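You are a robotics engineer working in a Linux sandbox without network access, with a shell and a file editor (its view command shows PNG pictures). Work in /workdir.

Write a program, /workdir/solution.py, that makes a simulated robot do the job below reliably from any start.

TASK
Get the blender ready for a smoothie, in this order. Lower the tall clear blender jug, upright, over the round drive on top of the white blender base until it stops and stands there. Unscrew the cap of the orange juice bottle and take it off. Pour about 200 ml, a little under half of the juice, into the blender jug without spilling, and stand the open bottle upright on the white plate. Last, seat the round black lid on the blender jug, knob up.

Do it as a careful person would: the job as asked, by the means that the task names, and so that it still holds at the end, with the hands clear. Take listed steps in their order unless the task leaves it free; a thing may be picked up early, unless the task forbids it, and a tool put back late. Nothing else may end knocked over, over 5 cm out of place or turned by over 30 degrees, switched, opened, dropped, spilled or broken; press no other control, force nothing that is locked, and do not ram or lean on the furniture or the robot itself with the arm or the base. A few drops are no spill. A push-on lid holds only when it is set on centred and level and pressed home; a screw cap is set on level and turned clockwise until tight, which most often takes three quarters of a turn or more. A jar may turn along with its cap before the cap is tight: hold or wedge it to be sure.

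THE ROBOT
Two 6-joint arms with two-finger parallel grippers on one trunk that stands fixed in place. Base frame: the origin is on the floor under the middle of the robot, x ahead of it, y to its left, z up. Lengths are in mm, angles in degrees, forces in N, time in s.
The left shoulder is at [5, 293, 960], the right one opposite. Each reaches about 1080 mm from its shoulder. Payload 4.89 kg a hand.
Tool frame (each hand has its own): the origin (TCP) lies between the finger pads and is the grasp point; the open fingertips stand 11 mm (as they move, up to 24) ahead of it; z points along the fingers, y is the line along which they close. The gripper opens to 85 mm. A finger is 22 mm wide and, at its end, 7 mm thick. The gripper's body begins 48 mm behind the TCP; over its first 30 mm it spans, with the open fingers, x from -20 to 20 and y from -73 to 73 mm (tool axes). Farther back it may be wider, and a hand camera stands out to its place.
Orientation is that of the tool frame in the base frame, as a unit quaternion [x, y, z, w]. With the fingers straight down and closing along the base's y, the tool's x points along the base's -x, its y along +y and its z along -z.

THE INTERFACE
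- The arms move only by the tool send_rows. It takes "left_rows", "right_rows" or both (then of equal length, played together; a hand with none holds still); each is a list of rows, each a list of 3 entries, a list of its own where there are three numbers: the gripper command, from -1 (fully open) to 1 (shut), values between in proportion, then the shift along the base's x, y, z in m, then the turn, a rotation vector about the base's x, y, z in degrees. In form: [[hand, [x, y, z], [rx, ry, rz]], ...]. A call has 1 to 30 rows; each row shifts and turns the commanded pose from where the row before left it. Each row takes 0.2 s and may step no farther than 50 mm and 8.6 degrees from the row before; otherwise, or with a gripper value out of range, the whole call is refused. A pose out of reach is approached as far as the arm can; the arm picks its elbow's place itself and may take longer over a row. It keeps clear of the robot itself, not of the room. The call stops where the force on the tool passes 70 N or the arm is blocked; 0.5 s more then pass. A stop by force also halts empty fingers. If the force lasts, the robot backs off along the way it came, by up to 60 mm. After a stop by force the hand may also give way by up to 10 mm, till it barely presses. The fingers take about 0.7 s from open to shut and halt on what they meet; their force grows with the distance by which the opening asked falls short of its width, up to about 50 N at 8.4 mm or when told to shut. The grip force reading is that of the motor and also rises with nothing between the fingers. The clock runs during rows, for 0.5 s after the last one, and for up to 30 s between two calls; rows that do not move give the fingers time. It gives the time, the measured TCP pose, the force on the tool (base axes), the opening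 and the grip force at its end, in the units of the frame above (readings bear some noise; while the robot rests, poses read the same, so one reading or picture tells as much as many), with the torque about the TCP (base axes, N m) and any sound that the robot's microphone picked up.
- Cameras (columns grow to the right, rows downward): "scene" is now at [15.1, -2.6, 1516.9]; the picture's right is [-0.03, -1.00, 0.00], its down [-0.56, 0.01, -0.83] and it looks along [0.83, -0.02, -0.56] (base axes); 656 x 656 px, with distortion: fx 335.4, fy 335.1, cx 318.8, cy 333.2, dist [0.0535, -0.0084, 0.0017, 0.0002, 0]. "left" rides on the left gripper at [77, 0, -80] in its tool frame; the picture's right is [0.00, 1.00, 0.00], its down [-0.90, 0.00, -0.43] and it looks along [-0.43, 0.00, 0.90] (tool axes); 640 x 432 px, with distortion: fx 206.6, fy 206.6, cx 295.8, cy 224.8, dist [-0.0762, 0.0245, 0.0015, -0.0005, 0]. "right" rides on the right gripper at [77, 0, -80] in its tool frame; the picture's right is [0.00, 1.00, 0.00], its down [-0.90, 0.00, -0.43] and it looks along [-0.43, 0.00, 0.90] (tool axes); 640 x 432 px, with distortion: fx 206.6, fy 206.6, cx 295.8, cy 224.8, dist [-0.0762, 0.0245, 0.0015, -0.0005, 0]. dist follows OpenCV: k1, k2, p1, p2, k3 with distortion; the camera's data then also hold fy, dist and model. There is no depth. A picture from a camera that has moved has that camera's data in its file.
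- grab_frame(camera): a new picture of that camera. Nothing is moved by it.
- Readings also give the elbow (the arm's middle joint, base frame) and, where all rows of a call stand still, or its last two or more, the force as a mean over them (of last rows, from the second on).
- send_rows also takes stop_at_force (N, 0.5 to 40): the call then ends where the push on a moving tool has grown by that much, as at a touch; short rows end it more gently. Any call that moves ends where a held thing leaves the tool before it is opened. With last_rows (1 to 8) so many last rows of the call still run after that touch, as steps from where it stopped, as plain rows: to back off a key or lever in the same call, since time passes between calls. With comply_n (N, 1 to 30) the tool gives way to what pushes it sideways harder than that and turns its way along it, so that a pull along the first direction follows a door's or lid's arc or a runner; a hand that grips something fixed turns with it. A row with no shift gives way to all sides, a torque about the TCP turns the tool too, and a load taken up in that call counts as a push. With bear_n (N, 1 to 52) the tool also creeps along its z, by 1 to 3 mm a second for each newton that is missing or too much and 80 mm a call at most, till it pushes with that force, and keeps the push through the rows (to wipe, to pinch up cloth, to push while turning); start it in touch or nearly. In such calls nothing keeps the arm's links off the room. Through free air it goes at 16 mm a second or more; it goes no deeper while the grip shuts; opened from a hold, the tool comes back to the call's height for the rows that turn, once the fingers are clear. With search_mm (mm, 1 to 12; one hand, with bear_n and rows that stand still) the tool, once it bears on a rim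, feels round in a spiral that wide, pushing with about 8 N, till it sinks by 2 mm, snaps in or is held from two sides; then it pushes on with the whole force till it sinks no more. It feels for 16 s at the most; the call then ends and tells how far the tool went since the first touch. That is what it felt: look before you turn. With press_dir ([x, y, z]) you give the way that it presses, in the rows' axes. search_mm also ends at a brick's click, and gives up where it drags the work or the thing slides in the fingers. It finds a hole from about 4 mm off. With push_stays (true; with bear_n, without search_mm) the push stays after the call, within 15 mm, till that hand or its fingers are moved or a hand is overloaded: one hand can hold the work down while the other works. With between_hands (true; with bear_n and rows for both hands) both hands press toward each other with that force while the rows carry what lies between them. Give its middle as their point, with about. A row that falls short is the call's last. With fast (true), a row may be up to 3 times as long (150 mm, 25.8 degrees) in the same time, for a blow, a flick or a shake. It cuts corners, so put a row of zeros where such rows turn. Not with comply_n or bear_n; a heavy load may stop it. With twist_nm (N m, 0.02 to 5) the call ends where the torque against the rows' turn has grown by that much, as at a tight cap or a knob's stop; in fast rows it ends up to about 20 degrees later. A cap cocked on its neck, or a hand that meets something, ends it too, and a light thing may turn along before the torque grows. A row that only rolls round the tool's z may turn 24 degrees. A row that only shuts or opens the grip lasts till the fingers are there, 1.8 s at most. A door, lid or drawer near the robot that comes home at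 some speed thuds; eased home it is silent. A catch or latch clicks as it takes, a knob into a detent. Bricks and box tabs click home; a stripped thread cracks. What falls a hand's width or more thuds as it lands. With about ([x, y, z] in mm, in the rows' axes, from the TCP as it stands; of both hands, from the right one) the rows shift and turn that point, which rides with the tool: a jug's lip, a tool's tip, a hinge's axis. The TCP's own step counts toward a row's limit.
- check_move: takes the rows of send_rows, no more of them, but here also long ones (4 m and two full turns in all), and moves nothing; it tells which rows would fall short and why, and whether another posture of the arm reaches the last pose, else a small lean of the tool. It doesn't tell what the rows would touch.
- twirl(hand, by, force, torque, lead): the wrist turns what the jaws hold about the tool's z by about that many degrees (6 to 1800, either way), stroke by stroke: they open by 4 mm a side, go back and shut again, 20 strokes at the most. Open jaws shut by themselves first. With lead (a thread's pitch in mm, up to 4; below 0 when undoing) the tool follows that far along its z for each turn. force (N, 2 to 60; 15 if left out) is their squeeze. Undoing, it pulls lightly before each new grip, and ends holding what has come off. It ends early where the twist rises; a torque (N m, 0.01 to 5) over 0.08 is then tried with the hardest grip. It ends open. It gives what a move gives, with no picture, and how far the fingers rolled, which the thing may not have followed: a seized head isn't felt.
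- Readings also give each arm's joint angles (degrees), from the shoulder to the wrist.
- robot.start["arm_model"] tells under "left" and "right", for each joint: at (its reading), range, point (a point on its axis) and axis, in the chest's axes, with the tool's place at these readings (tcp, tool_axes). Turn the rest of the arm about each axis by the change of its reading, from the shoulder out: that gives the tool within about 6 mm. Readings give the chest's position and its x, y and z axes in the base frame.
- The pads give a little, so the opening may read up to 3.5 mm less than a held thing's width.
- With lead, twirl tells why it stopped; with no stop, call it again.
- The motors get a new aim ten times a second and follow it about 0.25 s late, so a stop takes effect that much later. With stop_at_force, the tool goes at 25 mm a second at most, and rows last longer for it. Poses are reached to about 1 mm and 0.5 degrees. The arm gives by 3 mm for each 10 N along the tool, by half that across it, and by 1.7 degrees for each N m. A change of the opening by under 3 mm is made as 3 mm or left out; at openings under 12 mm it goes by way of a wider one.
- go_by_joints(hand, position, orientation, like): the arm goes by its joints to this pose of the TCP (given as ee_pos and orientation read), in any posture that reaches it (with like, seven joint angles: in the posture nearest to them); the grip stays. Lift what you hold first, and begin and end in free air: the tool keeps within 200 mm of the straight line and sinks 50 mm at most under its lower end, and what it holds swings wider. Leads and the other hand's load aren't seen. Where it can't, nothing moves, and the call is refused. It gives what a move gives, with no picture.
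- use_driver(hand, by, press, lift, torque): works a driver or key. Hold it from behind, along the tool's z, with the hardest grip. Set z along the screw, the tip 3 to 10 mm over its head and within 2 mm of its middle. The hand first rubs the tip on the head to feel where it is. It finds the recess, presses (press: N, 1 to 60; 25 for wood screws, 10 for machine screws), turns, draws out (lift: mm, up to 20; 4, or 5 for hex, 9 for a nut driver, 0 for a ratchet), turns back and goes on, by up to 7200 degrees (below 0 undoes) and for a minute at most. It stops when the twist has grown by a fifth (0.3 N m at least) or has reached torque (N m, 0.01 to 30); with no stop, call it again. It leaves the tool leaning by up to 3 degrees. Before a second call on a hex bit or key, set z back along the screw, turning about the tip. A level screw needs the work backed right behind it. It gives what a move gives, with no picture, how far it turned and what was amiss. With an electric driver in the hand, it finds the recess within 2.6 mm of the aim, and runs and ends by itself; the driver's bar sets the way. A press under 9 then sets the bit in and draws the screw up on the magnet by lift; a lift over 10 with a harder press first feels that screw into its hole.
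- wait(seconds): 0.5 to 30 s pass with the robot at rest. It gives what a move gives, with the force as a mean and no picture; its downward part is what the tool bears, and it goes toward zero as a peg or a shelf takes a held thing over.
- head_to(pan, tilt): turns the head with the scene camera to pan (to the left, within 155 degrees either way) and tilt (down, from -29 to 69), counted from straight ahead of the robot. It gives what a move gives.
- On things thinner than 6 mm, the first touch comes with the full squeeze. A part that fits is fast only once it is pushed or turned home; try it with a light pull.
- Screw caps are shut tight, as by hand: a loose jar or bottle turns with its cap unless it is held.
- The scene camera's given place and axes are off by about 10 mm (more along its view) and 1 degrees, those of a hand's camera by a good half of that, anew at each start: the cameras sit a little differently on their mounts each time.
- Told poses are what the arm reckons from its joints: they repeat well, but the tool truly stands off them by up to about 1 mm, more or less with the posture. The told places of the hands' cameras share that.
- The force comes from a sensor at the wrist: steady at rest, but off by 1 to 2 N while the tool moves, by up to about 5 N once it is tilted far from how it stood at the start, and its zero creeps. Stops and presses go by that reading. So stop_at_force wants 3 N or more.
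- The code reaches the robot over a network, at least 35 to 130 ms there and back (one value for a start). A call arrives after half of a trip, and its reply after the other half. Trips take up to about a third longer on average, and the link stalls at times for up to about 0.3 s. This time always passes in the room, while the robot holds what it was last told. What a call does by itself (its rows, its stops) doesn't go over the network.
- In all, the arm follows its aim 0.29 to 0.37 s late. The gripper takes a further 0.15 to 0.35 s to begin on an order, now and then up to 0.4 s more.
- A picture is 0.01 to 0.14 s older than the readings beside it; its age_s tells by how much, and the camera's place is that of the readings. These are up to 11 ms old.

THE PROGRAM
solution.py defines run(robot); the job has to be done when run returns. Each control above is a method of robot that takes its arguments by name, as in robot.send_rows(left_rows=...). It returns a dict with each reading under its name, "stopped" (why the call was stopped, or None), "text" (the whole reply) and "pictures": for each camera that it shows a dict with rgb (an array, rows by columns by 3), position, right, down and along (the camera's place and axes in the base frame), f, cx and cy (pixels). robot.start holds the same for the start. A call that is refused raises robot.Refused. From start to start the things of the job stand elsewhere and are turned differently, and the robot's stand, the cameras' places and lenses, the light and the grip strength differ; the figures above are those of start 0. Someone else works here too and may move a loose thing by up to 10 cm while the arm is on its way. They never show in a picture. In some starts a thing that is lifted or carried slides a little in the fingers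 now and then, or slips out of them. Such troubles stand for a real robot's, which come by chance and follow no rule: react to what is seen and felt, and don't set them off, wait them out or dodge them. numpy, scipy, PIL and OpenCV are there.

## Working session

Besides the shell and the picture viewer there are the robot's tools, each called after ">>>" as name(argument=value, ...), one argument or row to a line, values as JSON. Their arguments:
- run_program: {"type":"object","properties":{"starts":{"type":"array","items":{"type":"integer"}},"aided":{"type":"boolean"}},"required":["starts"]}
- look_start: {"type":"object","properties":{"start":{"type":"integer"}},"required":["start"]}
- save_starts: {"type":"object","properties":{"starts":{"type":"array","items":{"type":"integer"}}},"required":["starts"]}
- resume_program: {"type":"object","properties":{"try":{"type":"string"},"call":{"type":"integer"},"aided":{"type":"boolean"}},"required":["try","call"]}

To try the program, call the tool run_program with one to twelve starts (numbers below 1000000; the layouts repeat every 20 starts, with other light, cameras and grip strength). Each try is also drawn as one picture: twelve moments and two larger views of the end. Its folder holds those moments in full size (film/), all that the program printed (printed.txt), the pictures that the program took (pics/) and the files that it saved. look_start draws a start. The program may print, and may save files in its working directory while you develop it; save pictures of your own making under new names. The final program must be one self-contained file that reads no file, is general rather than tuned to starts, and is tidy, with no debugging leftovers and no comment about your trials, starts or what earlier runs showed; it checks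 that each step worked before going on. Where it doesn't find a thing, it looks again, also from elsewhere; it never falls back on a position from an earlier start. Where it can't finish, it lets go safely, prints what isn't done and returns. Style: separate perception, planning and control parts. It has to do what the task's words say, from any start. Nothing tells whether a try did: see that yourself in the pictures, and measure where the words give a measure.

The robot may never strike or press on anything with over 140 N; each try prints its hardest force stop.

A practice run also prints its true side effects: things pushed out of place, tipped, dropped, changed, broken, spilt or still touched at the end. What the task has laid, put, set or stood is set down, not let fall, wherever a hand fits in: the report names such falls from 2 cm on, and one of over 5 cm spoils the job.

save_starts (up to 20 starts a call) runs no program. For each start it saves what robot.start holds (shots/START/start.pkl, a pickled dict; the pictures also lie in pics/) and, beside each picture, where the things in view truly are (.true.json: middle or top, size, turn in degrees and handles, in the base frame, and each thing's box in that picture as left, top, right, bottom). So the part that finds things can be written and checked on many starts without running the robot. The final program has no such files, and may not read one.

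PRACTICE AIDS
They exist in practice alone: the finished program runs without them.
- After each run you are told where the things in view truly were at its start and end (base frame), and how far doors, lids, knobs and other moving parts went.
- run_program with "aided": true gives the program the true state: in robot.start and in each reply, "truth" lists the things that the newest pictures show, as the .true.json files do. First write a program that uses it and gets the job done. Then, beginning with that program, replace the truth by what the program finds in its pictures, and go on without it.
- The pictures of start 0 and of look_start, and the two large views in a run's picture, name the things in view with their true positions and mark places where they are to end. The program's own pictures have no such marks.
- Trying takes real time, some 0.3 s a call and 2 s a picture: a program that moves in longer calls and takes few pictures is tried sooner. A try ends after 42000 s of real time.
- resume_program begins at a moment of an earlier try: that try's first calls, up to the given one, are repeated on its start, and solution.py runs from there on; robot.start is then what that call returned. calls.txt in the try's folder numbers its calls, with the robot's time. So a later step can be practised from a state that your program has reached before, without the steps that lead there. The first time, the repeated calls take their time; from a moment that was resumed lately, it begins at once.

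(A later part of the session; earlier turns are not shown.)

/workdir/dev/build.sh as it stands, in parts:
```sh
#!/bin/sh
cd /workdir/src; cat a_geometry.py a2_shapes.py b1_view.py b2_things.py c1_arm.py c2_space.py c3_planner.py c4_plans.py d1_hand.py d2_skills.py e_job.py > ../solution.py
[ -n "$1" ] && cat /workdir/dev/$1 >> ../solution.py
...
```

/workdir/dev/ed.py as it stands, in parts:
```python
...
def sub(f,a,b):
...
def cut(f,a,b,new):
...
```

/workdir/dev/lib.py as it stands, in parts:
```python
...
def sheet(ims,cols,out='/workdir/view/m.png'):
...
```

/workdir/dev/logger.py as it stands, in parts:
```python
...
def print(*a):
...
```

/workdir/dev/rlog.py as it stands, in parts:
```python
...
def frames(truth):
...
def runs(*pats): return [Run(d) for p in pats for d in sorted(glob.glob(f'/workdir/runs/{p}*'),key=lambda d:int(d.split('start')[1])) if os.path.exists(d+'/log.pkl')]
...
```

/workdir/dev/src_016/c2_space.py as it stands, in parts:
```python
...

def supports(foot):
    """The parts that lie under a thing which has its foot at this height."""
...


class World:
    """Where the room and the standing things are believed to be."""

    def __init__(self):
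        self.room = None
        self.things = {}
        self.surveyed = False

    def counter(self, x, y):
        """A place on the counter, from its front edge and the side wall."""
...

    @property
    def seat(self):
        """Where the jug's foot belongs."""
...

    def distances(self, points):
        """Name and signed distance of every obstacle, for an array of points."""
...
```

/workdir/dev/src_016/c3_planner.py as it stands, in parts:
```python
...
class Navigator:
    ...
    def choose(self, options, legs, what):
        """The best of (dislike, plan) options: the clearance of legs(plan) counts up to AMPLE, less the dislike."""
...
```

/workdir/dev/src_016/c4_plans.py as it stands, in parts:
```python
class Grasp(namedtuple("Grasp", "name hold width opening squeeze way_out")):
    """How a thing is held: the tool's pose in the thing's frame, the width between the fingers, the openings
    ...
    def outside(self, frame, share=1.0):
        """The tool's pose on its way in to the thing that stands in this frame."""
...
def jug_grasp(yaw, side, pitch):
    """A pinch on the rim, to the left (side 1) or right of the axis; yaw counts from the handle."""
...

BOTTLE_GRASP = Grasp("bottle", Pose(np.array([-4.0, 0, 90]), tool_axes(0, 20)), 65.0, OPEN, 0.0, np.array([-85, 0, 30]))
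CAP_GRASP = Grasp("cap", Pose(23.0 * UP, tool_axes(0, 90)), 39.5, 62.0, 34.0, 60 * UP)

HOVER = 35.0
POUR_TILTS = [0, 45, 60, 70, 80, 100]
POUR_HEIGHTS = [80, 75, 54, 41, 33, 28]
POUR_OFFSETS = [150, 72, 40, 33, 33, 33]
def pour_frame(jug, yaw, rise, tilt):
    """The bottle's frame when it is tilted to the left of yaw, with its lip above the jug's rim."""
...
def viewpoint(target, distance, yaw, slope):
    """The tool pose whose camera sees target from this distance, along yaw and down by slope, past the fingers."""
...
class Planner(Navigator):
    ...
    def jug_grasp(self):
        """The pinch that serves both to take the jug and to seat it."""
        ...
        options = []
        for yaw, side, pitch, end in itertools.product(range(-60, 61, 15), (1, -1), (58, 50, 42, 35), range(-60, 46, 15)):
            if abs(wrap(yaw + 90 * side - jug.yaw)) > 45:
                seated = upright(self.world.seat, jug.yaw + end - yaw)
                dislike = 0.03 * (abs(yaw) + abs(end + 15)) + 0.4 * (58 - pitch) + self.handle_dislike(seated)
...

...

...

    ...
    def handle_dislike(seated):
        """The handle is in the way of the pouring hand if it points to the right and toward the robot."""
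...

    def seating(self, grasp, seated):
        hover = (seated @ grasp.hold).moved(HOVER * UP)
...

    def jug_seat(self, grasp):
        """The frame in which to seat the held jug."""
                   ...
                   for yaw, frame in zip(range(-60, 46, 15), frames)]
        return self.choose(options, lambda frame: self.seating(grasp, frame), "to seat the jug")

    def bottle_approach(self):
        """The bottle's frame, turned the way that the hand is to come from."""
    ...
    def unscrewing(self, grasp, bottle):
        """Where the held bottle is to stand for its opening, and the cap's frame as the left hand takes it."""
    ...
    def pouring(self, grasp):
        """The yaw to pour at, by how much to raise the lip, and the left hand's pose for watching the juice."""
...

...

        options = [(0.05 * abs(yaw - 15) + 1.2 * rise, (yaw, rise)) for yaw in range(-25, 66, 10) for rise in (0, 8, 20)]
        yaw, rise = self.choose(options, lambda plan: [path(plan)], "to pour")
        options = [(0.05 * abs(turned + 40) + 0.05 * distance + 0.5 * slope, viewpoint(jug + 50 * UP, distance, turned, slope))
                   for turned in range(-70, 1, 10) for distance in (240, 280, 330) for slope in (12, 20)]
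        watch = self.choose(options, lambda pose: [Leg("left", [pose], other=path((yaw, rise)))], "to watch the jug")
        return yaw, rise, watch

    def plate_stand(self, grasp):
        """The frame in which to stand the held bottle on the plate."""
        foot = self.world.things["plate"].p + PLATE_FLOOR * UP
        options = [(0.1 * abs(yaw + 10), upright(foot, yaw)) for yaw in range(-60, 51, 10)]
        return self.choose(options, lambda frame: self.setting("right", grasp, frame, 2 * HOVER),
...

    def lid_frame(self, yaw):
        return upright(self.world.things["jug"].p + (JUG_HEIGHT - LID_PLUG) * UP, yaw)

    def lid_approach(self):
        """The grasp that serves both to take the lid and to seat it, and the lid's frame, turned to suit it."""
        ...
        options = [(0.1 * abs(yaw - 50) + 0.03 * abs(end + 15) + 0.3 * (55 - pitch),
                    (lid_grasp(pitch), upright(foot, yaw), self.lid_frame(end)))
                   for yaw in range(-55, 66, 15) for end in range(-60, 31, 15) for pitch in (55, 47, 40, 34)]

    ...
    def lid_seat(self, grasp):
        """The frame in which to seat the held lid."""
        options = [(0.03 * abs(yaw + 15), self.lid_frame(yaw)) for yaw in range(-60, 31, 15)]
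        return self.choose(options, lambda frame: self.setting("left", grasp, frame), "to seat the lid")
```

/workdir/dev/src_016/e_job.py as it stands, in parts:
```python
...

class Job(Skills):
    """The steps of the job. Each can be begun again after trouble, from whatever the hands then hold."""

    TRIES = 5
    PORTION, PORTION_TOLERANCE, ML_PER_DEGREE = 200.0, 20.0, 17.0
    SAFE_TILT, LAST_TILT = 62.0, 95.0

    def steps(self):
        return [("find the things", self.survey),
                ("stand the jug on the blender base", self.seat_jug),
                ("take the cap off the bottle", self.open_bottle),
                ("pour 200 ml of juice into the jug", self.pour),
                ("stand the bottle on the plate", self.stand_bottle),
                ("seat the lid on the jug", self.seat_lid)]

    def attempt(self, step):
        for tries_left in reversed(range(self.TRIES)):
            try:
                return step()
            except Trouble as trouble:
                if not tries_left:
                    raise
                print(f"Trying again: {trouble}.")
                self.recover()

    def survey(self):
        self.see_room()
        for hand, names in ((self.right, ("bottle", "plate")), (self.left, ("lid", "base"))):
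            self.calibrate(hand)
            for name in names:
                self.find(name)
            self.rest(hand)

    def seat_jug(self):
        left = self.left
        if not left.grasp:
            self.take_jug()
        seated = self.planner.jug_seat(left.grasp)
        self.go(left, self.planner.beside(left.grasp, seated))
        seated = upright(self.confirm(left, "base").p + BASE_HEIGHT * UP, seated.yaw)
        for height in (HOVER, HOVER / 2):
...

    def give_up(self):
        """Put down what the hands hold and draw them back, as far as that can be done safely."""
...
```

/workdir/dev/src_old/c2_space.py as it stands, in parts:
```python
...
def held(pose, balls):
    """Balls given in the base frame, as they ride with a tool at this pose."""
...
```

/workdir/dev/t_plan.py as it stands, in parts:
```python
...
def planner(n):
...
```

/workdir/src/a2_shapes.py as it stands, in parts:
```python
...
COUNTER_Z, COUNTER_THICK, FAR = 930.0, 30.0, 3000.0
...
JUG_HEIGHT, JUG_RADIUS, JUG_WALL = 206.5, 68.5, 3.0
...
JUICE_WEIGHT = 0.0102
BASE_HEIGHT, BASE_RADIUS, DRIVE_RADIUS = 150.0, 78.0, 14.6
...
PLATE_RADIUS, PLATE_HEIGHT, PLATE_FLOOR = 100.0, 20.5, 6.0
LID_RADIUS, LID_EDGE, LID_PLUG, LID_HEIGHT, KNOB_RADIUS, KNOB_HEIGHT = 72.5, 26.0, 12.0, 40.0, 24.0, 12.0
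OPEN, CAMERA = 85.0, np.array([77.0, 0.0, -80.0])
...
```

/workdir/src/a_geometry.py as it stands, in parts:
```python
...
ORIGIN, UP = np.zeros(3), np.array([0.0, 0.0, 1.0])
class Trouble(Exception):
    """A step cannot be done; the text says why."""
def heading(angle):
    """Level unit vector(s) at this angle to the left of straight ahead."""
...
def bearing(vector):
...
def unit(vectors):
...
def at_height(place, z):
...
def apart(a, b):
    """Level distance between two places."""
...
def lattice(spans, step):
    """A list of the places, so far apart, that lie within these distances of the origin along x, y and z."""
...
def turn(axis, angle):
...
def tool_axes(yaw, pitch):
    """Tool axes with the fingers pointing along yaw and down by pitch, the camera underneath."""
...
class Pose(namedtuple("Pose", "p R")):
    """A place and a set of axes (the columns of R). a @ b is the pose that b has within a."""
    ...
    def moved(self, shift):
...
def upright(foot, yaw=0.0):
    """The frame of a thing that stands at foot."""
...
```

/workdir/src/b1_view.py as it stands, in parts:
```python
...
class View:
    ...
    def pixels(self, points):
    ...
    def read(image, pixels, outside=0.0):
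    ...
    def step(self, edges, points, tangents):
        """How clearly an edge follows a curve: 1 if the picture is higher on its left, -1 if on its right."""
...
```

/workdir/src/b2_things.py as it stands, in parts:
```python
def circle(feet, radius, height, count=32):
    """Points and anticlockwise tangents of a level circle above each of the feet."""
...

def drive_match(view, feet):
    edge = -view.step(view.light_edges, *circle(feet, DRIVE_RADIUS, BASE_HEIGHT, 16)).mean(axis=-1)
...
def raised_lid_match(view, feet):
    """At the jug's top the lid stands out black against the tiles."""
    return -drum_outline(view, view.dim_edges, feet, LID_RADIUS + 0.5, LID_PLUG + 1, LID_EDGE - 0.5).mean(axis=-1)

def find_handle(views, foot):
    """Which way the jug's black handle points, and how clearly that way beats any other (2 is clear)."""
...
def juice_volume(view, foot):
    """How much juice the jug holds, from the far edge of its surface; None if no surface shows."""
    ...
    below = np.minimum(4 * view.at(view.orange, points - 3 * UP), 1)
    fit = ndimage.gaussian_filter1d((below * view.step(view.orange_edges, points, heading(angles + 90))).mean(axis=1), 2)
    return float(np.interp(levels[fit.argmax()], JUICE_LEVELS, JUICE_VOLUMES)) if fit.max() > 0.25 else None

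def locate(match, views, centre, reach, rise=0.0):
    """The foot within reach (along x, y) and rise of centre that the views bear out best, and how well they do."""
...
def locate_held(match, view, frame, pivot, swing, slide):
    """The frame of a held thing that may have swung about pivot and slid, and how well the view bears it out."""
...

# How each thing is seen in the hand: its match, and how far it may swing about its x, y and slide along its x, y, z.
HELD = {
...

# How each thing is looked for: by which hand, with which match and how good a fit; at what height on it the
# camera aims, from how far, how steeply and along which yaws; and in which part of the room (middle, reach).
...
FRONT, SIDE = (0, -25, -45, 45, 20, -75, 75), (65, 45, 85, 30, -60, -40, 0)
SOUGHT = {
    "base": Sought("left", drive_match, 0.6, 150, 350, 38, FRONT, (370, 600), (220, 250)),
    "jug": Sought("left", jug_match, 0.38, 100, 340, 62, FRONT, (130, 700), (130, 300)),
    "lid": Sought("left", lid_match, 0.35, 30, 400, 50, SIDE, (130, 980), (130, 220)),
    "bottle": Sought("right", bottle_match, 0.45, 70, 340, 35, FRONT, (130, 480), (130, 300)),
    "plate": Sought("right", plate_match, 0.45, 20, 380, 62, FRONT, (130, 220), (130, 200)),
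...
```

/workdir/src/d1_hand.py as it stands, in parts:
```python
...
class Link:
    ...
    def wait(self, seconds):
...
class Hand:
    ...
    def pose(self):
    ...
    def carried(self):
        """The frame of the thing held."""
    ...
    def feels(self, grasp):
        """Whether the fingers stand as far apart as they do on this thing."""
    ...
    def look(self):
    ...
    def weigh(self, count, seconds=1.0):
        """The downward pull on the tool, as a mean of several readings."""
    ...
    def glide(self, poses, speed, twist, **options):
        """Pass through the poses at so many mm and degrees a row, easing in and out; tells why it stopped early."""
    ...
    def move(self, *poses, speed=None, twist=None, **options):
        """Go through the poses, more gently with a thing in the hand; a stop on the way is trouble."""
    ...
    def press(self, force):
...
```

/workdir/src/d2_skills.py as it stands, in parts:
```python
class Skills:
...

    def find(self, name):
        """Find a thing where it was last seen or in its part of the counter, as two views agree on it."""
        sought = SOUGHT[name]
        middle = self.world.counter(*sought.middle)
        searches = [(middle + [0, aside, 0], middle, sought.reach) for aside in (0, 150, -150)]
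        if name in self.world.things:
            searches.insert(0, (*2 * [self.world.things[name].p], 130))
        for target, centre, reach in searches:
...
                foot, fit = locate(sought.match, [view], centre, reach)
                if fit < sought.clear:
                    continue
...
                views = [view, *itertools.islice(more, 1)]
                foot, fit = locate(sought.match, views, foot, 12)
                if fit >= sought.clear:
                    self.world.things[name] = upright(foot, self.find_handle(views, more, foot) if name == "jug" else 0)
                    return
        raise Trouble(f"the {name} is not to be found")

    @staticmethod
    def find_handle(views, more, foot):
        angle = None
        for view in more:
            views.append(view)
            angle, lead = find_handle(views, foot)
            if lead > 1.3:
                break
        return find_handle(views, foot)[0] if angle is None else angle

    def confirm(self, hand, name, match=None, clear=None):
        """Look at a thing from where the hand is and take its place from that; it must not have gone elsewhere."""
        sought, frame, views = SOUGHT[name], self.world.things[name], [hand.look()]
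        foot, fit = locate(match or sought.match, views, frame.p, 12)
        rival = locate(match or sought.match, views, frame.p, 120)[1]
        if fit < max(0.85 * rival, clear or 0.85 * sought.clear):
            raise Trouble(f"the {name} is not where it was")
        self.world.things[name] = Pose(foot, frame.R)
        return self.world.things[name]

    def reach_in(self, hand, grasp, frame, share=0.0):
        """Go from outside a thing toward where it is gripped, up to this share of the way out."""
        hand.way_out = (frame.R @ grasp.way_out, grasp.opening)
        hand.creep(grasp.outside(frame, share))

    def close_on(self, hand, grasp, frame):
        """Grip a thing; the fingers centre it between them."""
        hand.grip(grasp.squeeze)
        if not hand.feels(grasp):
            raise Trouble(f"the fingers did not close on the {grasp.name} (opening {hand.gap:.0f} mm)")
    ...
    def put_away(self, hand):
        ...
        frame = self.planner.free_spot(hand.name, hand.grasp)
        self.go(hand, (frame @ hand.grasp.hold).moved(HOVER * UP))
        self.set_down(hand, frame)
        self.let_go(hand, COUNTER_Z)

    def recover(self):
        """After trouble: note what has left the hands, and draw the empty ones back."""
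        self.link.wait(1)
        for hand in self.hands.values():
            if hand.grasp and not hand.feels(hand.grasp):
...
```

```bash
cd /workdir/dev; python3 - <<'E'
from ed import *
cut('b2_things.py','# How each thing is seen in the hand','# How each thing is looked for','''# How each thing is seen in the hand: its match, how far it may swing about its x and y and slide along its
# x, y and z, and the least shift of its foot that can be told from no shift.
HELD = {
    "jug": (hub_match, (9, 9), (0, 0, 0), 0),
    "bottle": (bottle_foot_match, (0, 12), (0, 0, 30), 10),
    "lid": (raised_lid_match, (0, 12), (9, 3, 6), 5),
}

''')
sub('b2_things.py','LID_RADIUS + 0.5, LID_PLUG + 1','LID_RADIUS, LID_PLUG + 1')
sub('b2_things.py','bottle_match, 0.45','bottle_match, 0.42')
sub('b2_things.py','''    fit = ndimage.gaussian_filter1d((below * view.step(view.orange_edges, points, heading(angles + 90))).mean(axis=1), 2)
''','''    edge = view.step(view.orange_edges, points, heading(angles + 90))
    fit = ndimage.gaussian_filter1d((below * edge).mean(axis=1), 2)
''')
cut('c2_space.py','def supports(foot):','class World','''# Where three of the things belong: on which other thing, and how far above its foot.
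SEATS = {"jug": ("base", BASE_HEIGHT), "bottle": ("plate", PLATE_FLOOR), "lid": ("jug", JUG_HEIGHT - LID_PLUG)}


def supports(foot):
    """The parts that lie under a thing which has its foot at this height."""
    tops = {0: ("counter",), PLATE_FLOOR: ("counter", "plate"), BASE_HEIGHT: ("base",),
            BASE_HEIGHT + JUG_HEIGHT: ("jug", "handle")}
    return tops[min(tops, key=lambda top: abs(COUNTER_Z + top - foot[2]))]


''')
sub('c2_space.py','''    """Where the room and the standing things are believed to be."""

    def __init__(self):
        self.room = None
        self.things = {}
''','''    """Where the room and the standing things are believed to be, and which things have been lost from sight."""

    def __init__(self):
        self.room = None
        self.things = {}
        self.lost = set()
''')
cut('c2_space.py','    @property\n    def seat(self)','    def distances','''    def seat(self, name):
        """Where a thing's foot belongs."""
        below, height = SEATS[name]
        return self.things[below].p + height * UP

    def landing(self, name, place):
        """Where a thing's foot comes to stand when it is let go above this place."""
        seated = name in SEATS and apart(place, self.seat(name)) < 60
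        return at_height(place, self.seat(name)[2] if seated else COUNTER_Z)

''')
s=open('c4_plans.py').read().replace('self.world.seat,','self.world.seat("jug"),'); open('c4_plans.py','w').write(s)
sub('c4_plans.py','''BOTTLE_GRASP = Grasp("bottle", Pose(np.array([-4.0, 0, 90]), tool_axes(0, 20)), 65.0, OPEN, 0.0, np.array([-85, 0, 30]))''',
'''BOTTLE_GRASP = Grasp("bottle", Pose(np.array([-4, 0, 90]), tool_axes(0, 20)), 66.0, OPEN, 59.0, np.array([-85, 0, 30]))''')
cut('c4_plans.py','    @staticmethod\n    def beside','    def seating','''    @staticmethod
    def beside(grasp, seated):
        """The tool's pose with the jug held beside its seat, and far enough back for the camera to see the drive."""
        tool = seated @ grasp.hold
        aside, ahead = (unit(at_height(way, 0)) for way in (seated.p - tool.p, tool.R[:, 2]))
        return tool.moved(HOVER * UP + 80 * aside - 290 * max(0.85 + tool.R[2, 2], 0) * ahead)

''')
sub('c4_plans.py','''        foot = self.world.things["plate"].p + PLATE_FLOOR * UP
        options = [(0.1 * abs(yaw + 10), upright(foot, yaw)) for''','''        options = [(0.1 * abs(yaw + 10), upright(self.world.seat("bottle"), yaw)) for''')
sub('c4_plans.py','''    def lid_frame(self, yaw):
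        return upright(self.world.things["jug"].p + (JUG_HEIGHT - LID_PLUG) * UP, yaw)

''','')
sub('c4_plans.py','self.lid_frame(end)','upright(self.world.seat("lid"), end)')
sub('c4_plans.py','self.lid_frame(yaw)','upright(self.world.seat("lid"), yaw)')
sub('c4_plans.py','''        for yaw, side, pitch, end in itertools.product(range(-60, 61, 15), (1, -1), (58, 50, 42, 35), range(-60, 46, 15)):
''','''        for yaw, end, side, pitch in itertools.product(range(-60, 61, 15), SEATING_YAWS, (1, -1), (58, 50, 42, 35)):
''')
cut('c4_plans.py','        frames = [upright(self.world.seat("jug"), yaw - bearing','        return self.choose(options, lambda frame: self.seating','''        frames = {yaw: upright(self.world.seat("jug"), yaw - bearing(grasp.hold.R[:, 2])) for yaw in SEATING_YAWS}
        options = [(0.03 * abs(yaw + 15) + self.handle_dislike(frame), frame) for yaw, frame in frames.items()]
''')
sub('c4_plans.py','HOVER = 35.0\n','HOVER = 35.0\nSEATING_YAWS = range(-60, 46, 15)\n')
sub('c4_plans.py','''        options = [(0.05 * abs(yaw - 15) + 1.2 * rise, (yaw, rise)) for yaw in range(-25, 66, 10) for rise in (0, 8, 20)]
''','''        options = [(0.05 * abs(yaw - 15) + 1.2 * rise, (yaw, rise))
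                   for yaw in range(-25, 66, 10) for rise in (0, 8, 20)]
''')
sub('c4_plans.py','''        options = [(0.05 * abs(turned + 40) + 0.05 * distance + 0.5 * slope, viewpoint(jug + 50 * UP, distance, turned, slope))
                   for turned in range(-70, 1, 10) for distance in (240, 280, 330) for slope in (12, 20)]
''','''        options = [(0.05 * (abs(turned + 40) + far) + 0.5 * slope, viewpoint(jug + 50 * UP, far, turned, slope))
                   for turned in range(-70, 1, 10) for far in (240, 280, 330) for slope in (12, 20)]
''')
cut('d2_skills.py','    def find(self, name):','    def reach_in','''    def find(self, name):
        """Find a thing where it was last seen or in its part of the counter, as two views agree on it."""
        sought = SOUGHT[name]
        middle = self.world.counter(*sought.middle)
        searches = [(middle + [0, aside, 0], middle, sought.reach) for aside in (0, 150, -150)]
        if name in self.world.things:
            searches.insert(0, (self.world.things[name].p, self.world.things[name].p, 130))
        for target, centre, reach in searches:
            for view in self.views_of(name, target, sought.yaws[:2]):
                foot, fit = locate(sought.match, [view], centre, reach)
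                if fit < sought.clear:
                    continue
                more = self.views_of(name, foot, sought.yaws[2:] + sought.yaws[:2])
                views = [view, *itertools.islice(more, 1)]
                foot, fit = locate(sought.match, views, foot, 12)
                if fit >= sought.clear:
                    yaw = self.handle_yaw(views, more, foot) if name == "jug" else 0
                    self.world.things[name] = upright(foot, yaw)
                    self.world.lost.discard(name)
                    return
        raise Trouble(f"the {name} is not to be found")

    @staticmethod
    def handle_yaw(views, more, foot):
        """Which way the jug's handle points; more views are taken until that is clear."""
        for view in more:
            views.append(view)
            if find_handle(views, foot)[1] > 1.3:
                break
        return find_handle(views, foot)[0]

    def sight(self, view, name, match=None):
        """A thing's frame as a view shows it. It is trouble if the thing is not near where it was."""
        frame, clear = self.world.things[name], 0.6 * SOUGHT[name].clear
        match = match or SOUGHT[name].match
        foot, fit = locate(match, [view], frame.p, 12)
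        elsewhere, rival = locate(match, [view], frame.p, 120)
        if fit > max(0.85 * rival, clear):
            return Pose(foot, frame.R)
        if rival > clear:
            self.world.things[name] = Pose(elsewhere, frame.R)
        else:
            self.world.lost.add(name)
        raise Trouble(f"the {name} is not where it was")

    def confirm(self, hand, name, match=None):
        """Look at a thing from where the hand is and take its place from that."""
        self.world.things[name] = self.sight(hand.look(), name, match)
        return self.world.things[name]

    def keep_track(self, name):
        """If a thing has been lost from sight, free the hand that looks for it and find it again."""
        hand = self.hands[SOUGHT[name].hand]
        if name in self.world.lost:
            if hand.grasp:
                self.put_away(hand)
            self.find(name)

''')
cut('d2_skills.py','    @staticmethod\n    def mind_hold','    @staticmethod\n    def draw_back','''    @staticmethod
    def mind_hold(hand):
        """See whether the held thing has swung or slid in the fingers, and take that into its grasp."""
        if hand.grasp.name in HELD:
            match, swing, slide, least = HELD[hand.grasp.name]
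            frame, fit = locate_held(match, hand.look(), hand.carried, hand.grasp.hold.p, swing, slide)
            if fit > 0.3 and np.linalg.norm(frame.p - hand.carried.p) > least:
                hand.grasp = hand.grasp._replace(hold=frame.inverse @ hand.pose)

    def bring(self, hand, frame, height=HOVER):
        """Carry the held thing to a place above this frame."""
        self.go(hand, (frame @ hand.grasp.hold).moved(height * UP))

    def set_down(self, hand, frame, heights=(HOVER,)):
        """Lower the held thing into this frame until it stands; at each of the heights, see how it is held."""
        for height in heights:
            hand.move((frame @ hand.grasp.hold).moved(height * UP), speed=10)
            self.mind_hold(hand)
        hand.move((frame @ hand.grasp.hold).moved(heights[-1] * UP), speed=10)
        hand.touch_down(heights[-1] + 15, 6)

    def let_go(self, hand):
        """Open and draw back from the held thing."""
        grasp, frame = hand.grasp, hand.carried
        self.world.things[grasp.name] = upright(self.world.landing(grasp.name, frame.p), frame.yaw)
        hand.grasp, hand.way_out = None, (turn(UP, frame.yaw) @ grasp.way_out, grasp.opening)
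        self.draw_back(hand)

''')
sub('d2_skills.py','''        self.go(hand, (frame @ hand.grasp.hold).moved(HOVER * UP))
        self.set_down(hand, frame)
        self.let_go(hand, COUNTER_Z)''','''        self.bring(hand, frame)
        self.set_down(hand, frame)
        self.let_go(hand)''')
sub('d2_skills.py','self.let_go(hand, COUNTER_Z)','self.let_go(hand)')
cut('e_job.py','class Job(Skills):','    def give_up','''class Job(Skills):
    """The steps of the job. Each can be begun again after trouble, from whatever the hands then hold."""

    TRIES = 6
    PORTION, AFTERFLOW, SHORTFALL, ML_PER_DEGREE = 200.0, 15.0, 20.0, 22.0
    SAFE_TILT, LAST_TILT = 64.0, 96.0

    def __init__(self, robot):
        super().__init__(robot)
        self.unscrewed = False
        self.poured, self.dry_tilt = 0.0, self.SAFE_TILT

    def steps(self):
        return [("find the things", self.survey),
                ("stand the jug on the blender base", self.seat_jug),
                ("take the cap off the bottle", self.open_bottle),
                ("pour 200 ml of juice into the jug", self.pour),
                ("stand the bottle on the plate", self.stand_bottle),
                ("seat the lid on the jug", self.seat_lid)]

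    def attempt(self, step):
        for tries_left in reversed(range(self.TRIES)):
            try:
                self.recover()
                return step()
            except Trouble as trouble:
                if not tries_left:
                    raise
                print(f"Trying again: {trouble}.")

    def survey(self):
        self.see_room()
        for hand, names in ((self.right, ("bottle", "plate")), (self.left, ("lid", "base"))):
            self.calibrate(hand)
            for name in names:
                self.find(name)
            self.rest(hand)

    def seat_jug(self):
        left, world = self.left, self.world
        self.keep_track("base")
        if not left.grasp:
            self.take_jug()
        seated = self.planner.jug_seat(left.grasp)
        self.go(left, self.planner.beside(left.grasp, seated))
        self.confirm(left, "base")
        self.set_down(left, upright(world.seat("jug"), seated.yaw), (HOVER, HOVER / 2))
        self.let_go(left)
        views = list(itertools.islice(self.views_of("jug", world.seat("jug"), FRONT), 1)) or [left.look()]
        foot, fit = locate(jug_match, views, world.seat("jug"), 25)
        if fit < SOUGHT["jug"].clear or apart(foot, world.seat("jug")) > 6:
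            raise Trouble("the jug does not stand centred on the drive")
        world.things["jug"] = Pose(foot, world.things["jug"].R)

    def take_jug(self):
        left = self.left
        self.find("jug")
        self.world.surveyed = True
        grasp = self.planner.jug_grasp()
        self.go(left, grasp.outside(self.world.things["jug"], 1.2))
        jug = self.confirm(left, "jug")
        left.grip(grasp.opening)
        left.move(grasp.outside(jug, 0.8), speed=10)
        self.reach_in(left, grasp, jug)
        self.close_on(left, grasp, self.confirm(left, "jug", hub_match))
        self.lift(left)
        self.mind_hold(left)

    def take_bottle(self):
        right = self.right
        self.rest(self.left)
        self.find("bottle")
        frame = self.world.things["bottle"] = self.planner.bottle_approach()
        self.go(right, BOTTLE_GRASP.outside(frame, 2))
        right.move(BOTTLE_GRASP.outside(self.confirm(right, "bottle"), 1.1), speed=15)
        for share in (0.6, 0.0):
            self.reach_in(right, BOTTLE_GRASP, self.confirm(right, "bottle"), share)
        self.close_on(right, BOTTLE_GRASP, self.confirm(right, "bottle"))

    def open_bottle(self):
        if not self.left.grasp:
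            if not self.right.grasp:
                self.take_bottle()
            self.unscrew_cap()
        if self.left.grasp:
            self.put_away(self.left)

    def unscrew_cap(self):
        """The right hand holds the bottle where it stands, and the left takes the cap off if it is still on it."""
        left, right = self.left, self.right
        bottle = right.carried
        stand, cap = self.planner.unscrewing(right.grasp, bottle)
        if stand is not bottle:
            self.lift(right)
            self.bring(right, stand)
            self.set_down(right, stand)
        self.go(left, CAP_GRASP.outside(cap))
        foot, fit = locate(cap_match, [left.look()], cap.p, 15)
        if fit < 0.3:
            if self.unscrewed:
                return
            raise Trouble("the cap is not to be seen on the bottle")
        cap = Pose(foot, cap.R)
        left.grip(CAP_GRASP.opening)
        left.move(CAP_GRASP.outside(cap, 0.5), speed=10)
        self.reach_in(left, CAP_GRASP, cap)
        left.twirl(-480, force=30, lead=-3)
        self.unscrewed = True
        self.close_on(left, CAP_GRASP, left.pose @ CAP_GRASP.hold.inverse)
        if left.glide([left.pose.moved(25 * UP)], 2, 1, stop_at_force=6):
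            left.grasp = None
            raise Trouble("the cap is still on its thread")
        self.lift(left)

    def pour(self):
        left, right = self.left, self.right
        self.keep_track("jug")
        if not right.grasp:
            self.take_bottle()
        yaw, rise, watch = self.planner.pouring(right.grasp)
        self.go(left, watch)
        if right.carried.p[2] < COUNTER_Z + 20:
            self.lift(right)
        jug = self.world.things["jug"].p

        def tilt_to(end, speed):
            start = right.carried.lean
            tilts = np.linspace(start, end, int(abs(end - start) // 5) + 2)[1:]
            right.move(*(pour_frame(jug, yaw, rise, tilt) @ right.grasp.hold for tilt in tilts),
                       speed=5 * speed, twist=speed)

        self.bring(right, pour_frame(jug, yaw, rise, 0), 0)
        self.mind_hold(right)
        self.sight(left.look(), "jug", collar_match)
        tilt_to(self.SAFE_TILT, 3)
        weight = right.weigh(2) + self.poured * JUICE_WEIGHT
        tilt = self.dry_tilt
        try:
            while self.poured < self.PORTION - self.AFTERFLOW and tilt < self.LAST_TILT:
                tilt += np.clip(0.6 * (self.PORTION - self.poured) / self.ML_PER_DEGREE, 0.5, 3.0)
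                tilt_to(tilt, 1.2)
                self.gauge(jug, weight)
                self.dry_tilt = max(tilt - 4, self.SAFE_TILT)
        finally:
            if right.feels(right.grasp):
                tilt_to(self.SAFE_TILT, 3)
                self.gauge(jug, weight)
                tilt_to(0, 3)
        if self.poured < self.PORTION - self.SHORTFALL:
            raise Trouble(f"the jug holds only {self.poured:.0f} ml")
        print(f"The jug holds about {self.poured:.0f} ml of juice.")

    def gauge(self, jug, weight):
        """Note how much has been poured: by the level in the jug or, while none shows, by the bottle's weight."""
        weighed = (weight - self.right.weigh(1, 2.0)) / JUICE_WEIGHT
        seen = juice_volume(self.left.look(), jug)
        self.poured = max(weighed, 0.0) if seen is None else seen
        print(f"tilt {self.right.carried.lean:.1f} weighed {weighed:.0f} seen {seen}")

    def stand_bottle(self):
        right, world = self.right, self.world
        self.keep_track("plate")
        if not right.grasp:
            self.take_bottle()
            self.lift(right)
        stand = self.planner.plate_stand(right.grasp)
        self.bring(right, stand, 2 * HOVER)
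        self.confirm(right, "plate", far_rim_match)
        self.set_down(right, upright(world.seat("bottle"), stand.yaw), (1.5 * HOVER,))
        self.let_go(right)
        if apart(self.confirm(right, "bottle").p, world.seat("bottle")) > 25:
            raise Trouble("the bottle does not stand in the middle of the plate")
        self.rest(right)

    def seat_lid(self):
        left = self.left
        if not left.grasp:
            self.take_lid()
        seated = self.planner.lid_seat(left.grasp)
        self.bring(left, seated)
        self.set_down(left, seated)
        if left.carried.p[2] > seated.p[2] + 6:
            self.lift(left)
            raise Trouble("the lid came down on the jug's rim")
        left.press(20)
        self.let_go(left)
        foot, fit = locate(raised_lid_match, [left.look()], seated.p, 15, rise=15)
        if fit < 0.35 or apart(foot, seated.p) > 8 or foot[2] > seated.p[2] + 4:
            raise Trouble("the lid does not sit level in the jug")
        self.rest(left)

    def take_lid(self):
        left = self.left
        self.find("lid")
        grasp, self.world.things["lid"] = self.planner.lid_approach()
        self.go(left, grasp.outside(self.world.things["lid"], 1.5))
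        lid = self.confirm(left, "lid")
        left.grip(grasp.opening)
        left.move(grasp.outside(lid, 0.5), speed=10)
        self.reach_in(left, grasp, self.confirm(left, "lid"))
        self.close_on(left, grasp, self.confirm(left, "lid"))
        self.lift(left)

''')
sub('b2_things.py','def drive_match','''def far_rim_match(view, feet):
    """Over a bottle held above the plate, only the far side of its rim shows, to the left and right."""
    angles = bearing(view.pose.R[:, 2]) + np.r_[np.linspace(-95, -35, 12), np.linspace(35, 95, 12)]
    points = feet[..., None, :] + PLATE_RADIUS * heading(angles) + PLATE_HEIGHT * UP
    return view.step(view.light_edges, points, heading(angles + 90)).mean(axis=-1)


def drive_match''')
sub('d2_skills.py','''        """After trouble: note what has left the hands, and draw the empty ones back."""
        self.link.wait(1)
''','''        """Note what has left the hands, and draw back the empty ones that are still at a thing."""
''')
E
cat > t_plate.py <<'E'
from rlog import *
ims=[]
for r in runs(*sys.argv[1:]):
    for e in r.L:
        if e['kind']=='locate' and e['where']=='stand_bottle/confirm' and e['match']=='plate_match' and (e['reach']==12 or r.name<'016'):
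            g=e['grab']; t=g['now']['plate']['foot']; v=r.view(g); G=lattice([130,130,0],3.); G=G[np.hypot(*G[:,:2].T)>20]
            for m in (plate_match,far_rim_match):
                p,fit=locate(m,[v],t,12); print(r.name,m.__name__,f'{fit:.2f} {m(v,t+G).max():.2f}',p-t)
            ims.append(cv2.imread(g['file']))
            for q in v.pixels(t+100*heading(bearing(v.pose.R[:,2])+np.arange(-120,121,15.))+20.5*UP): cv2.circle(ims[-1],(int(q.real),int(q.imag)),2,(0,255,0),-1)
sheet(ims[:2],2)
E
python3 t_plate.py 015 016
```

```text
015_start1 plate_match 0.29 0.10 [2.12 0.38 0.  ]
015_start1 far_rim_match 0.76 0.19 [1.88 0.5  0.  ]
015_start6 plate_match 0.38 0.11 [2.38 0.75 0.  ]
015_start6 far_rim_match 0.89 0.23 [2.88 0.62 0.  ]
016_start2 plate_match 0.30 0.12 [ 2.75 -0.75  0.  ]
016_start2 far_rim_match 0.77 0.22 [ 3.   -0.75  0.  ]
```

View /workdir/view/m.png

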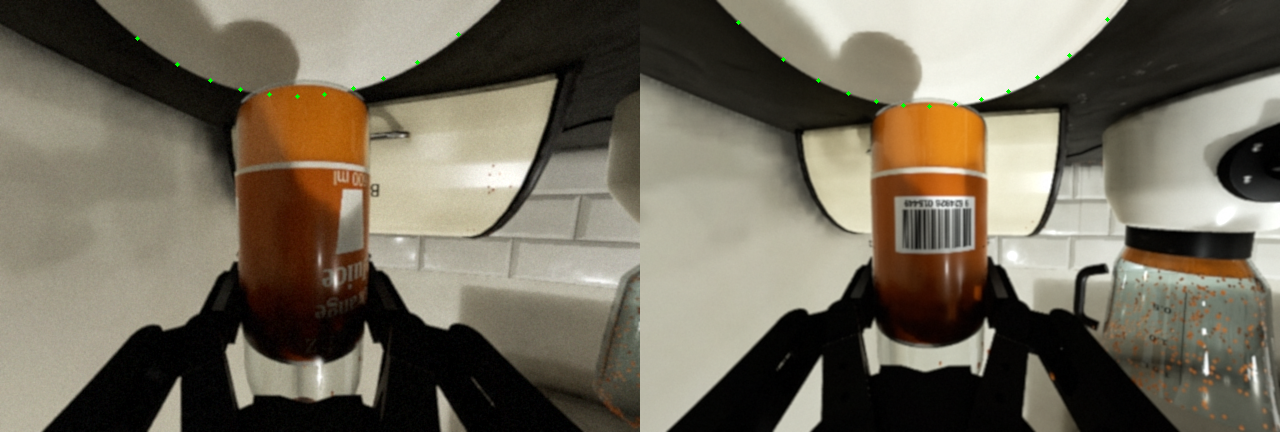

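```bash
cd /workdir; ls; ls dev src; wc -l src/*; cat dev/build.sh; cat dev/mock.py
```

```text
__pycache__
dev
pics
runs
shots
solution.py
src
start0
view
dev:
ba.pkl
ba.py
build.sh
cam.py
e1.py
e2.py
e3.py
e4.py
e5.py
e6.py
e7.py
e8.py
e9.py
ed.py
kin.py
layouts.pkl
lib.py
lidset.py
list.py
lm.pkl
lm.py
lm0.pkl
logger.py
mock.py
mont.py
mounts.pkl
ov.py
pics.py
pp.py
rlog.py
room.py
rooms.pkl
sil.pkl
sil.py
sil2.pkl
sil2.py
src_016
src_old
survey.py
t_arm.py
t_bot.py
t_bot2.py
t_find.py
t_h.py
t_h2.py
t_h3.py
t_h4.py
t_held.py
t_juice.py
t_level.py
t_level2.py
t_lid.py
t_lid2.py
t_lid3.py
t_lid4.py
t_lid5.py
t_lid6.py
t_lr.py
t_mount.py
t_noise.py
t_ov.py
t_plan.py
t_plate.py
t_scale.py
t_shape.py
t_survey.py
xlib.py

src:
a2_shapes.py
a_geometry.py
b1_view.py
b2_things.py
c1_arm.py
c2_space.py
c3_planner.py
c4_plans.py
d1_hand.py
d2_skills.py
e_job.py
   44 src/a2_shapes.py
  120 src/a_geometry.py
  134 src/b1_view.py
  180 src/b2_things.py
   52 src/c1_arm.py
  100 src/c2_space.py
  111 src/c3_planner.py
  207 src/c4_plans.py
  135 src/d1_hand.py
  178 src/d2_skills.py
  234 src/e_job.py
 1495 total
#!/bin/sh
cd /workdir/src; cat a_geometry.py a2_shapes.py b1_view.py b2_things.py c1_arm.py c2_space.py c3_planner.py c4_plans.py d1_hand.py d2_skills.py e_job.py > ../solution.py
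[ -n "$1" ] && cat /workdir/dev/$1 >> ../solution.py
python3 -m py_compile ../solution.py
"""Planner/logic test without rendering: perception is replaced by the truth."""
import sys,pickle,time,numpy as np,builtins
sys.path.insert(0,'/workdir')
import solution as s
from solution import Pose,upright,UP,Rotation
np.set_printoptions(precision=0,suppress=True,linewidth=170)
D=pickle.load(open('/workdir/dev/layouts.pkl','rb'))
class Fake:
    class Refused(Exception): pass
    def __init__(f,n,T):
        st=pickle.load(open(f'/workdir/shots/{n}/start.pkl','rb')); f.T=T
        f.pose={h:Pose(np.array(st[h+'_ee_pos']),Rotation.from_quat(st[h+'_orientation']).as_matrix()) for h in('left','right')}
        f.th=dict(jug=upright(T['jug'],T['handle']),base=upright(T['base']),bottle=upright(T['bottle']),plate=upright(T['plate']),lid=upright(T['lid']),cap=upright(T['bottle']+185*UP))
        f.gap={'left':85.,'right':85.}; f.held={'left':None,'right':None}; f.calls=f.pics=f.rows=0; f.poured=0; f.capped=True
        f.start=dict(st); f.start.update(f.read())
    def read(f,stopped=None):
        r={'stopped':stopped}; f.calls+=1
        for h,p in f.pose.items():
            r[h+'_ee_pos']=p.p.tolist(); r[h+'_orientation']=Rotation.from_matrix(p.R).as_quat().tolist(); r[h+'_finger_gap']=f.gap[h]; r[h+'_mean force']=[0,0,f.poured*.0102]
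        return r
    def wait(f,seconds): return f.read()
    def head_to(f,**k): return f.read()
    def twirl(f,**k): f.capped=False; return f.read()
    def grab_frame(f,camera):
        f.pics+=1; return {'pictures':{camera:dict(right=[1,0,0],down=[0,1,0],along=[0,0,1],position=[0,0,0])}}
    def support(f,n):
        p=f.th[n].p
        if n=='jug' and s.apart(p,f.th['base'].p)<60: return 1080
        if n=='lid' and s.apart(p,f.th['jug'].p)<30: return f.th['jug'].p[2]+194
        if n=='bottle' and s.apart(p,f.th['plate'].p)<60: return 936
        return 930
    def send_rows(f,left_rows=None,right_rows=None,stop_at_force=None,**k):
        h='left' if left_rows else 'right'; rows=left_rows or right_rows; assert 0<len(rows)<=30
        for g,d,r in rows:
            f.rows+=1
            assert np.linalg.norm(d)<=.05 and np.linalg.norm(r)<=8.6 and -1<=g<=1,(g,d,r)
            p=f.pose[h]; old=p; p=f.pose[h]=Pose(p.p+1000*np.array(d),Rotation.from_rotvec(r,degrees=True).as_matrix()@p.R); ask=(1-g)*42.5
            if not f.held[h]:
                f.gap[h]=ask
                for n,w,ok in(('jug',6.5,lambda q:abs(np.hypot(*q[:2])-66)<5 and 180<q[2]<200),('cap',39.5,lambda q:np.linalg.norm(q-23*UP)<6),('bottle',64,lambda q:np.linalg.norm(q-90*UP)<12),('lid',50,lambda q:np.linalg.norm(q-52*UP)<15)):
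                    if ask<w and ok(f.th[n].inner(p.p)): f.held[h]=(n,p.inverse@f.th[n]); f.gap[h]=w
            elif ask>f.gap[h]: n=f.held[h][0]; f.th[n]=upright(s.at_height(f.th[n].p,f.support(n)),f.th[n].yaw); f.held[h]=None; f.gap[h]=ask
            else:
                n,rel=f.held[h][:2]
                if n=='jug' and len(f.held[h])==2 and d[2]>0:
                    hold=rel.inverse; al=s.unit(s.at_height(hold.R[:,2],0)); rel=(s.tipping(hold.p,-3*np.sign(np.cross(al,hold.p)[2])*al[:2])@hold).inverse; f.held[h]=(n,rel,1)
                f.th[n]=p@rel
                if n=='bottle':
                    f.poured=max(f.poured,17*(f.th[n].lean-74))
                    if f.capped: f.th['cap']=f.th[n].moved(185*UP)
                if stop_at_force and d[2]<0 and f.th[n].p[2]<f.support(n):
                    f.pose[h]=old; f.th[n]=old@rel; return f.read('force')
        return f.read()
def test(n,T,verbose=False):
    f=Fake(n,T); out=[]
    by={s.drive_match:'base',s.jug_match:'jug',s.hub_match:'jug',s.collar_match:'jug',s.lid_match:'lid',s.bottle_match:'bottle',s.plate_match:'plate',s.cap_match:'cap'}
    def locate(match,views,centre,reach,rise=0):
        p=f.th[by[match]].p; ok=(np.abs(p-centre)[:2]<=np.broadcast_to(reach,2)+1).all() and abs(p[2]-centre[2])<8+rise
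        return (s.at_height(p,p[2] if rise else centre[2]),.9) if ok else (centre,0.)
    s.locate=locate; s.find_room=lambda v:upright(T['room']); s.find_mount=lambda *a:np.zeros(6); s.find_handle=lambda *a:(f.th['jug'].yaw,3); s.juice_volume=lambda *a:f.poured
    s.locate_held=lambda match,view,frame,*a,**k:(f.th[by[match]],.9)
    s.print=lambda *a:out.append(' '.join(map(str,a)))
    ch=[]
    def choose(self,options,legs,what,orig=ORIG):
        r=orig(self,options,legs,what); m=min((v,k) for l in legs(r) for k,v in self.margins(l).items()); d=[o[0] for o in options if o[1] is r][0]
        if m[0]<12 or d>9+12*('watch' in what) or verbose: ch.append(f'{what[3:]}:{m[1]} {m[0]:.0f}/d{d:.0f}')
        return r
    s.Navigator.choose=choose
    t=time.time(); s.run(f)
    print(n,f'{time.time()-t:.0f}s calls {f.calls} pics {f.pics} rows {f.rows}',ch,[o[:90] for o in out if o[:4] in('Tryi','Givi','The ') and 'holds' not in o and 'ready' not in o][:8 if verbose else 2],flush=True)
ORIG=s.Navigator.choose
if __name__=='__main__':
    a=sys.argv[1:]
    if a and a[0]=='rand':
        rng=np.random.default_rng(int(a[1])); R=dict(jug=72,base=95,bottle=37,plate=100,lid=75)
        for n in D:
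            T=dict(D[n]); k=rng.choice(['jug','bottle','plate','lid','base'])
            for i in range(500):
                p=D[n][k]+rng.uniform(50,100)*s.heading(rng.uniform(0,360)); loc=p-T['room']
                if loc[0]>R[k]*.8 and loc[1]>R[k] and all(s.apart(p,T[o])>R[k]+R[o]+10 for o in R if o!=k) and all(s.box_distance(loc+20*UP,*b)>R[k]+5 for nm,b in s.FURNITURE.items() if nm!='counter'): T[k]=p; break
            T['handle']=rng.uniform(-180,180); print(k,T[k][:2],end=' '); test(n,T)
    else:
        for n in ([int(x) for x in a] or D): test(n,D[n],bool(a))
```

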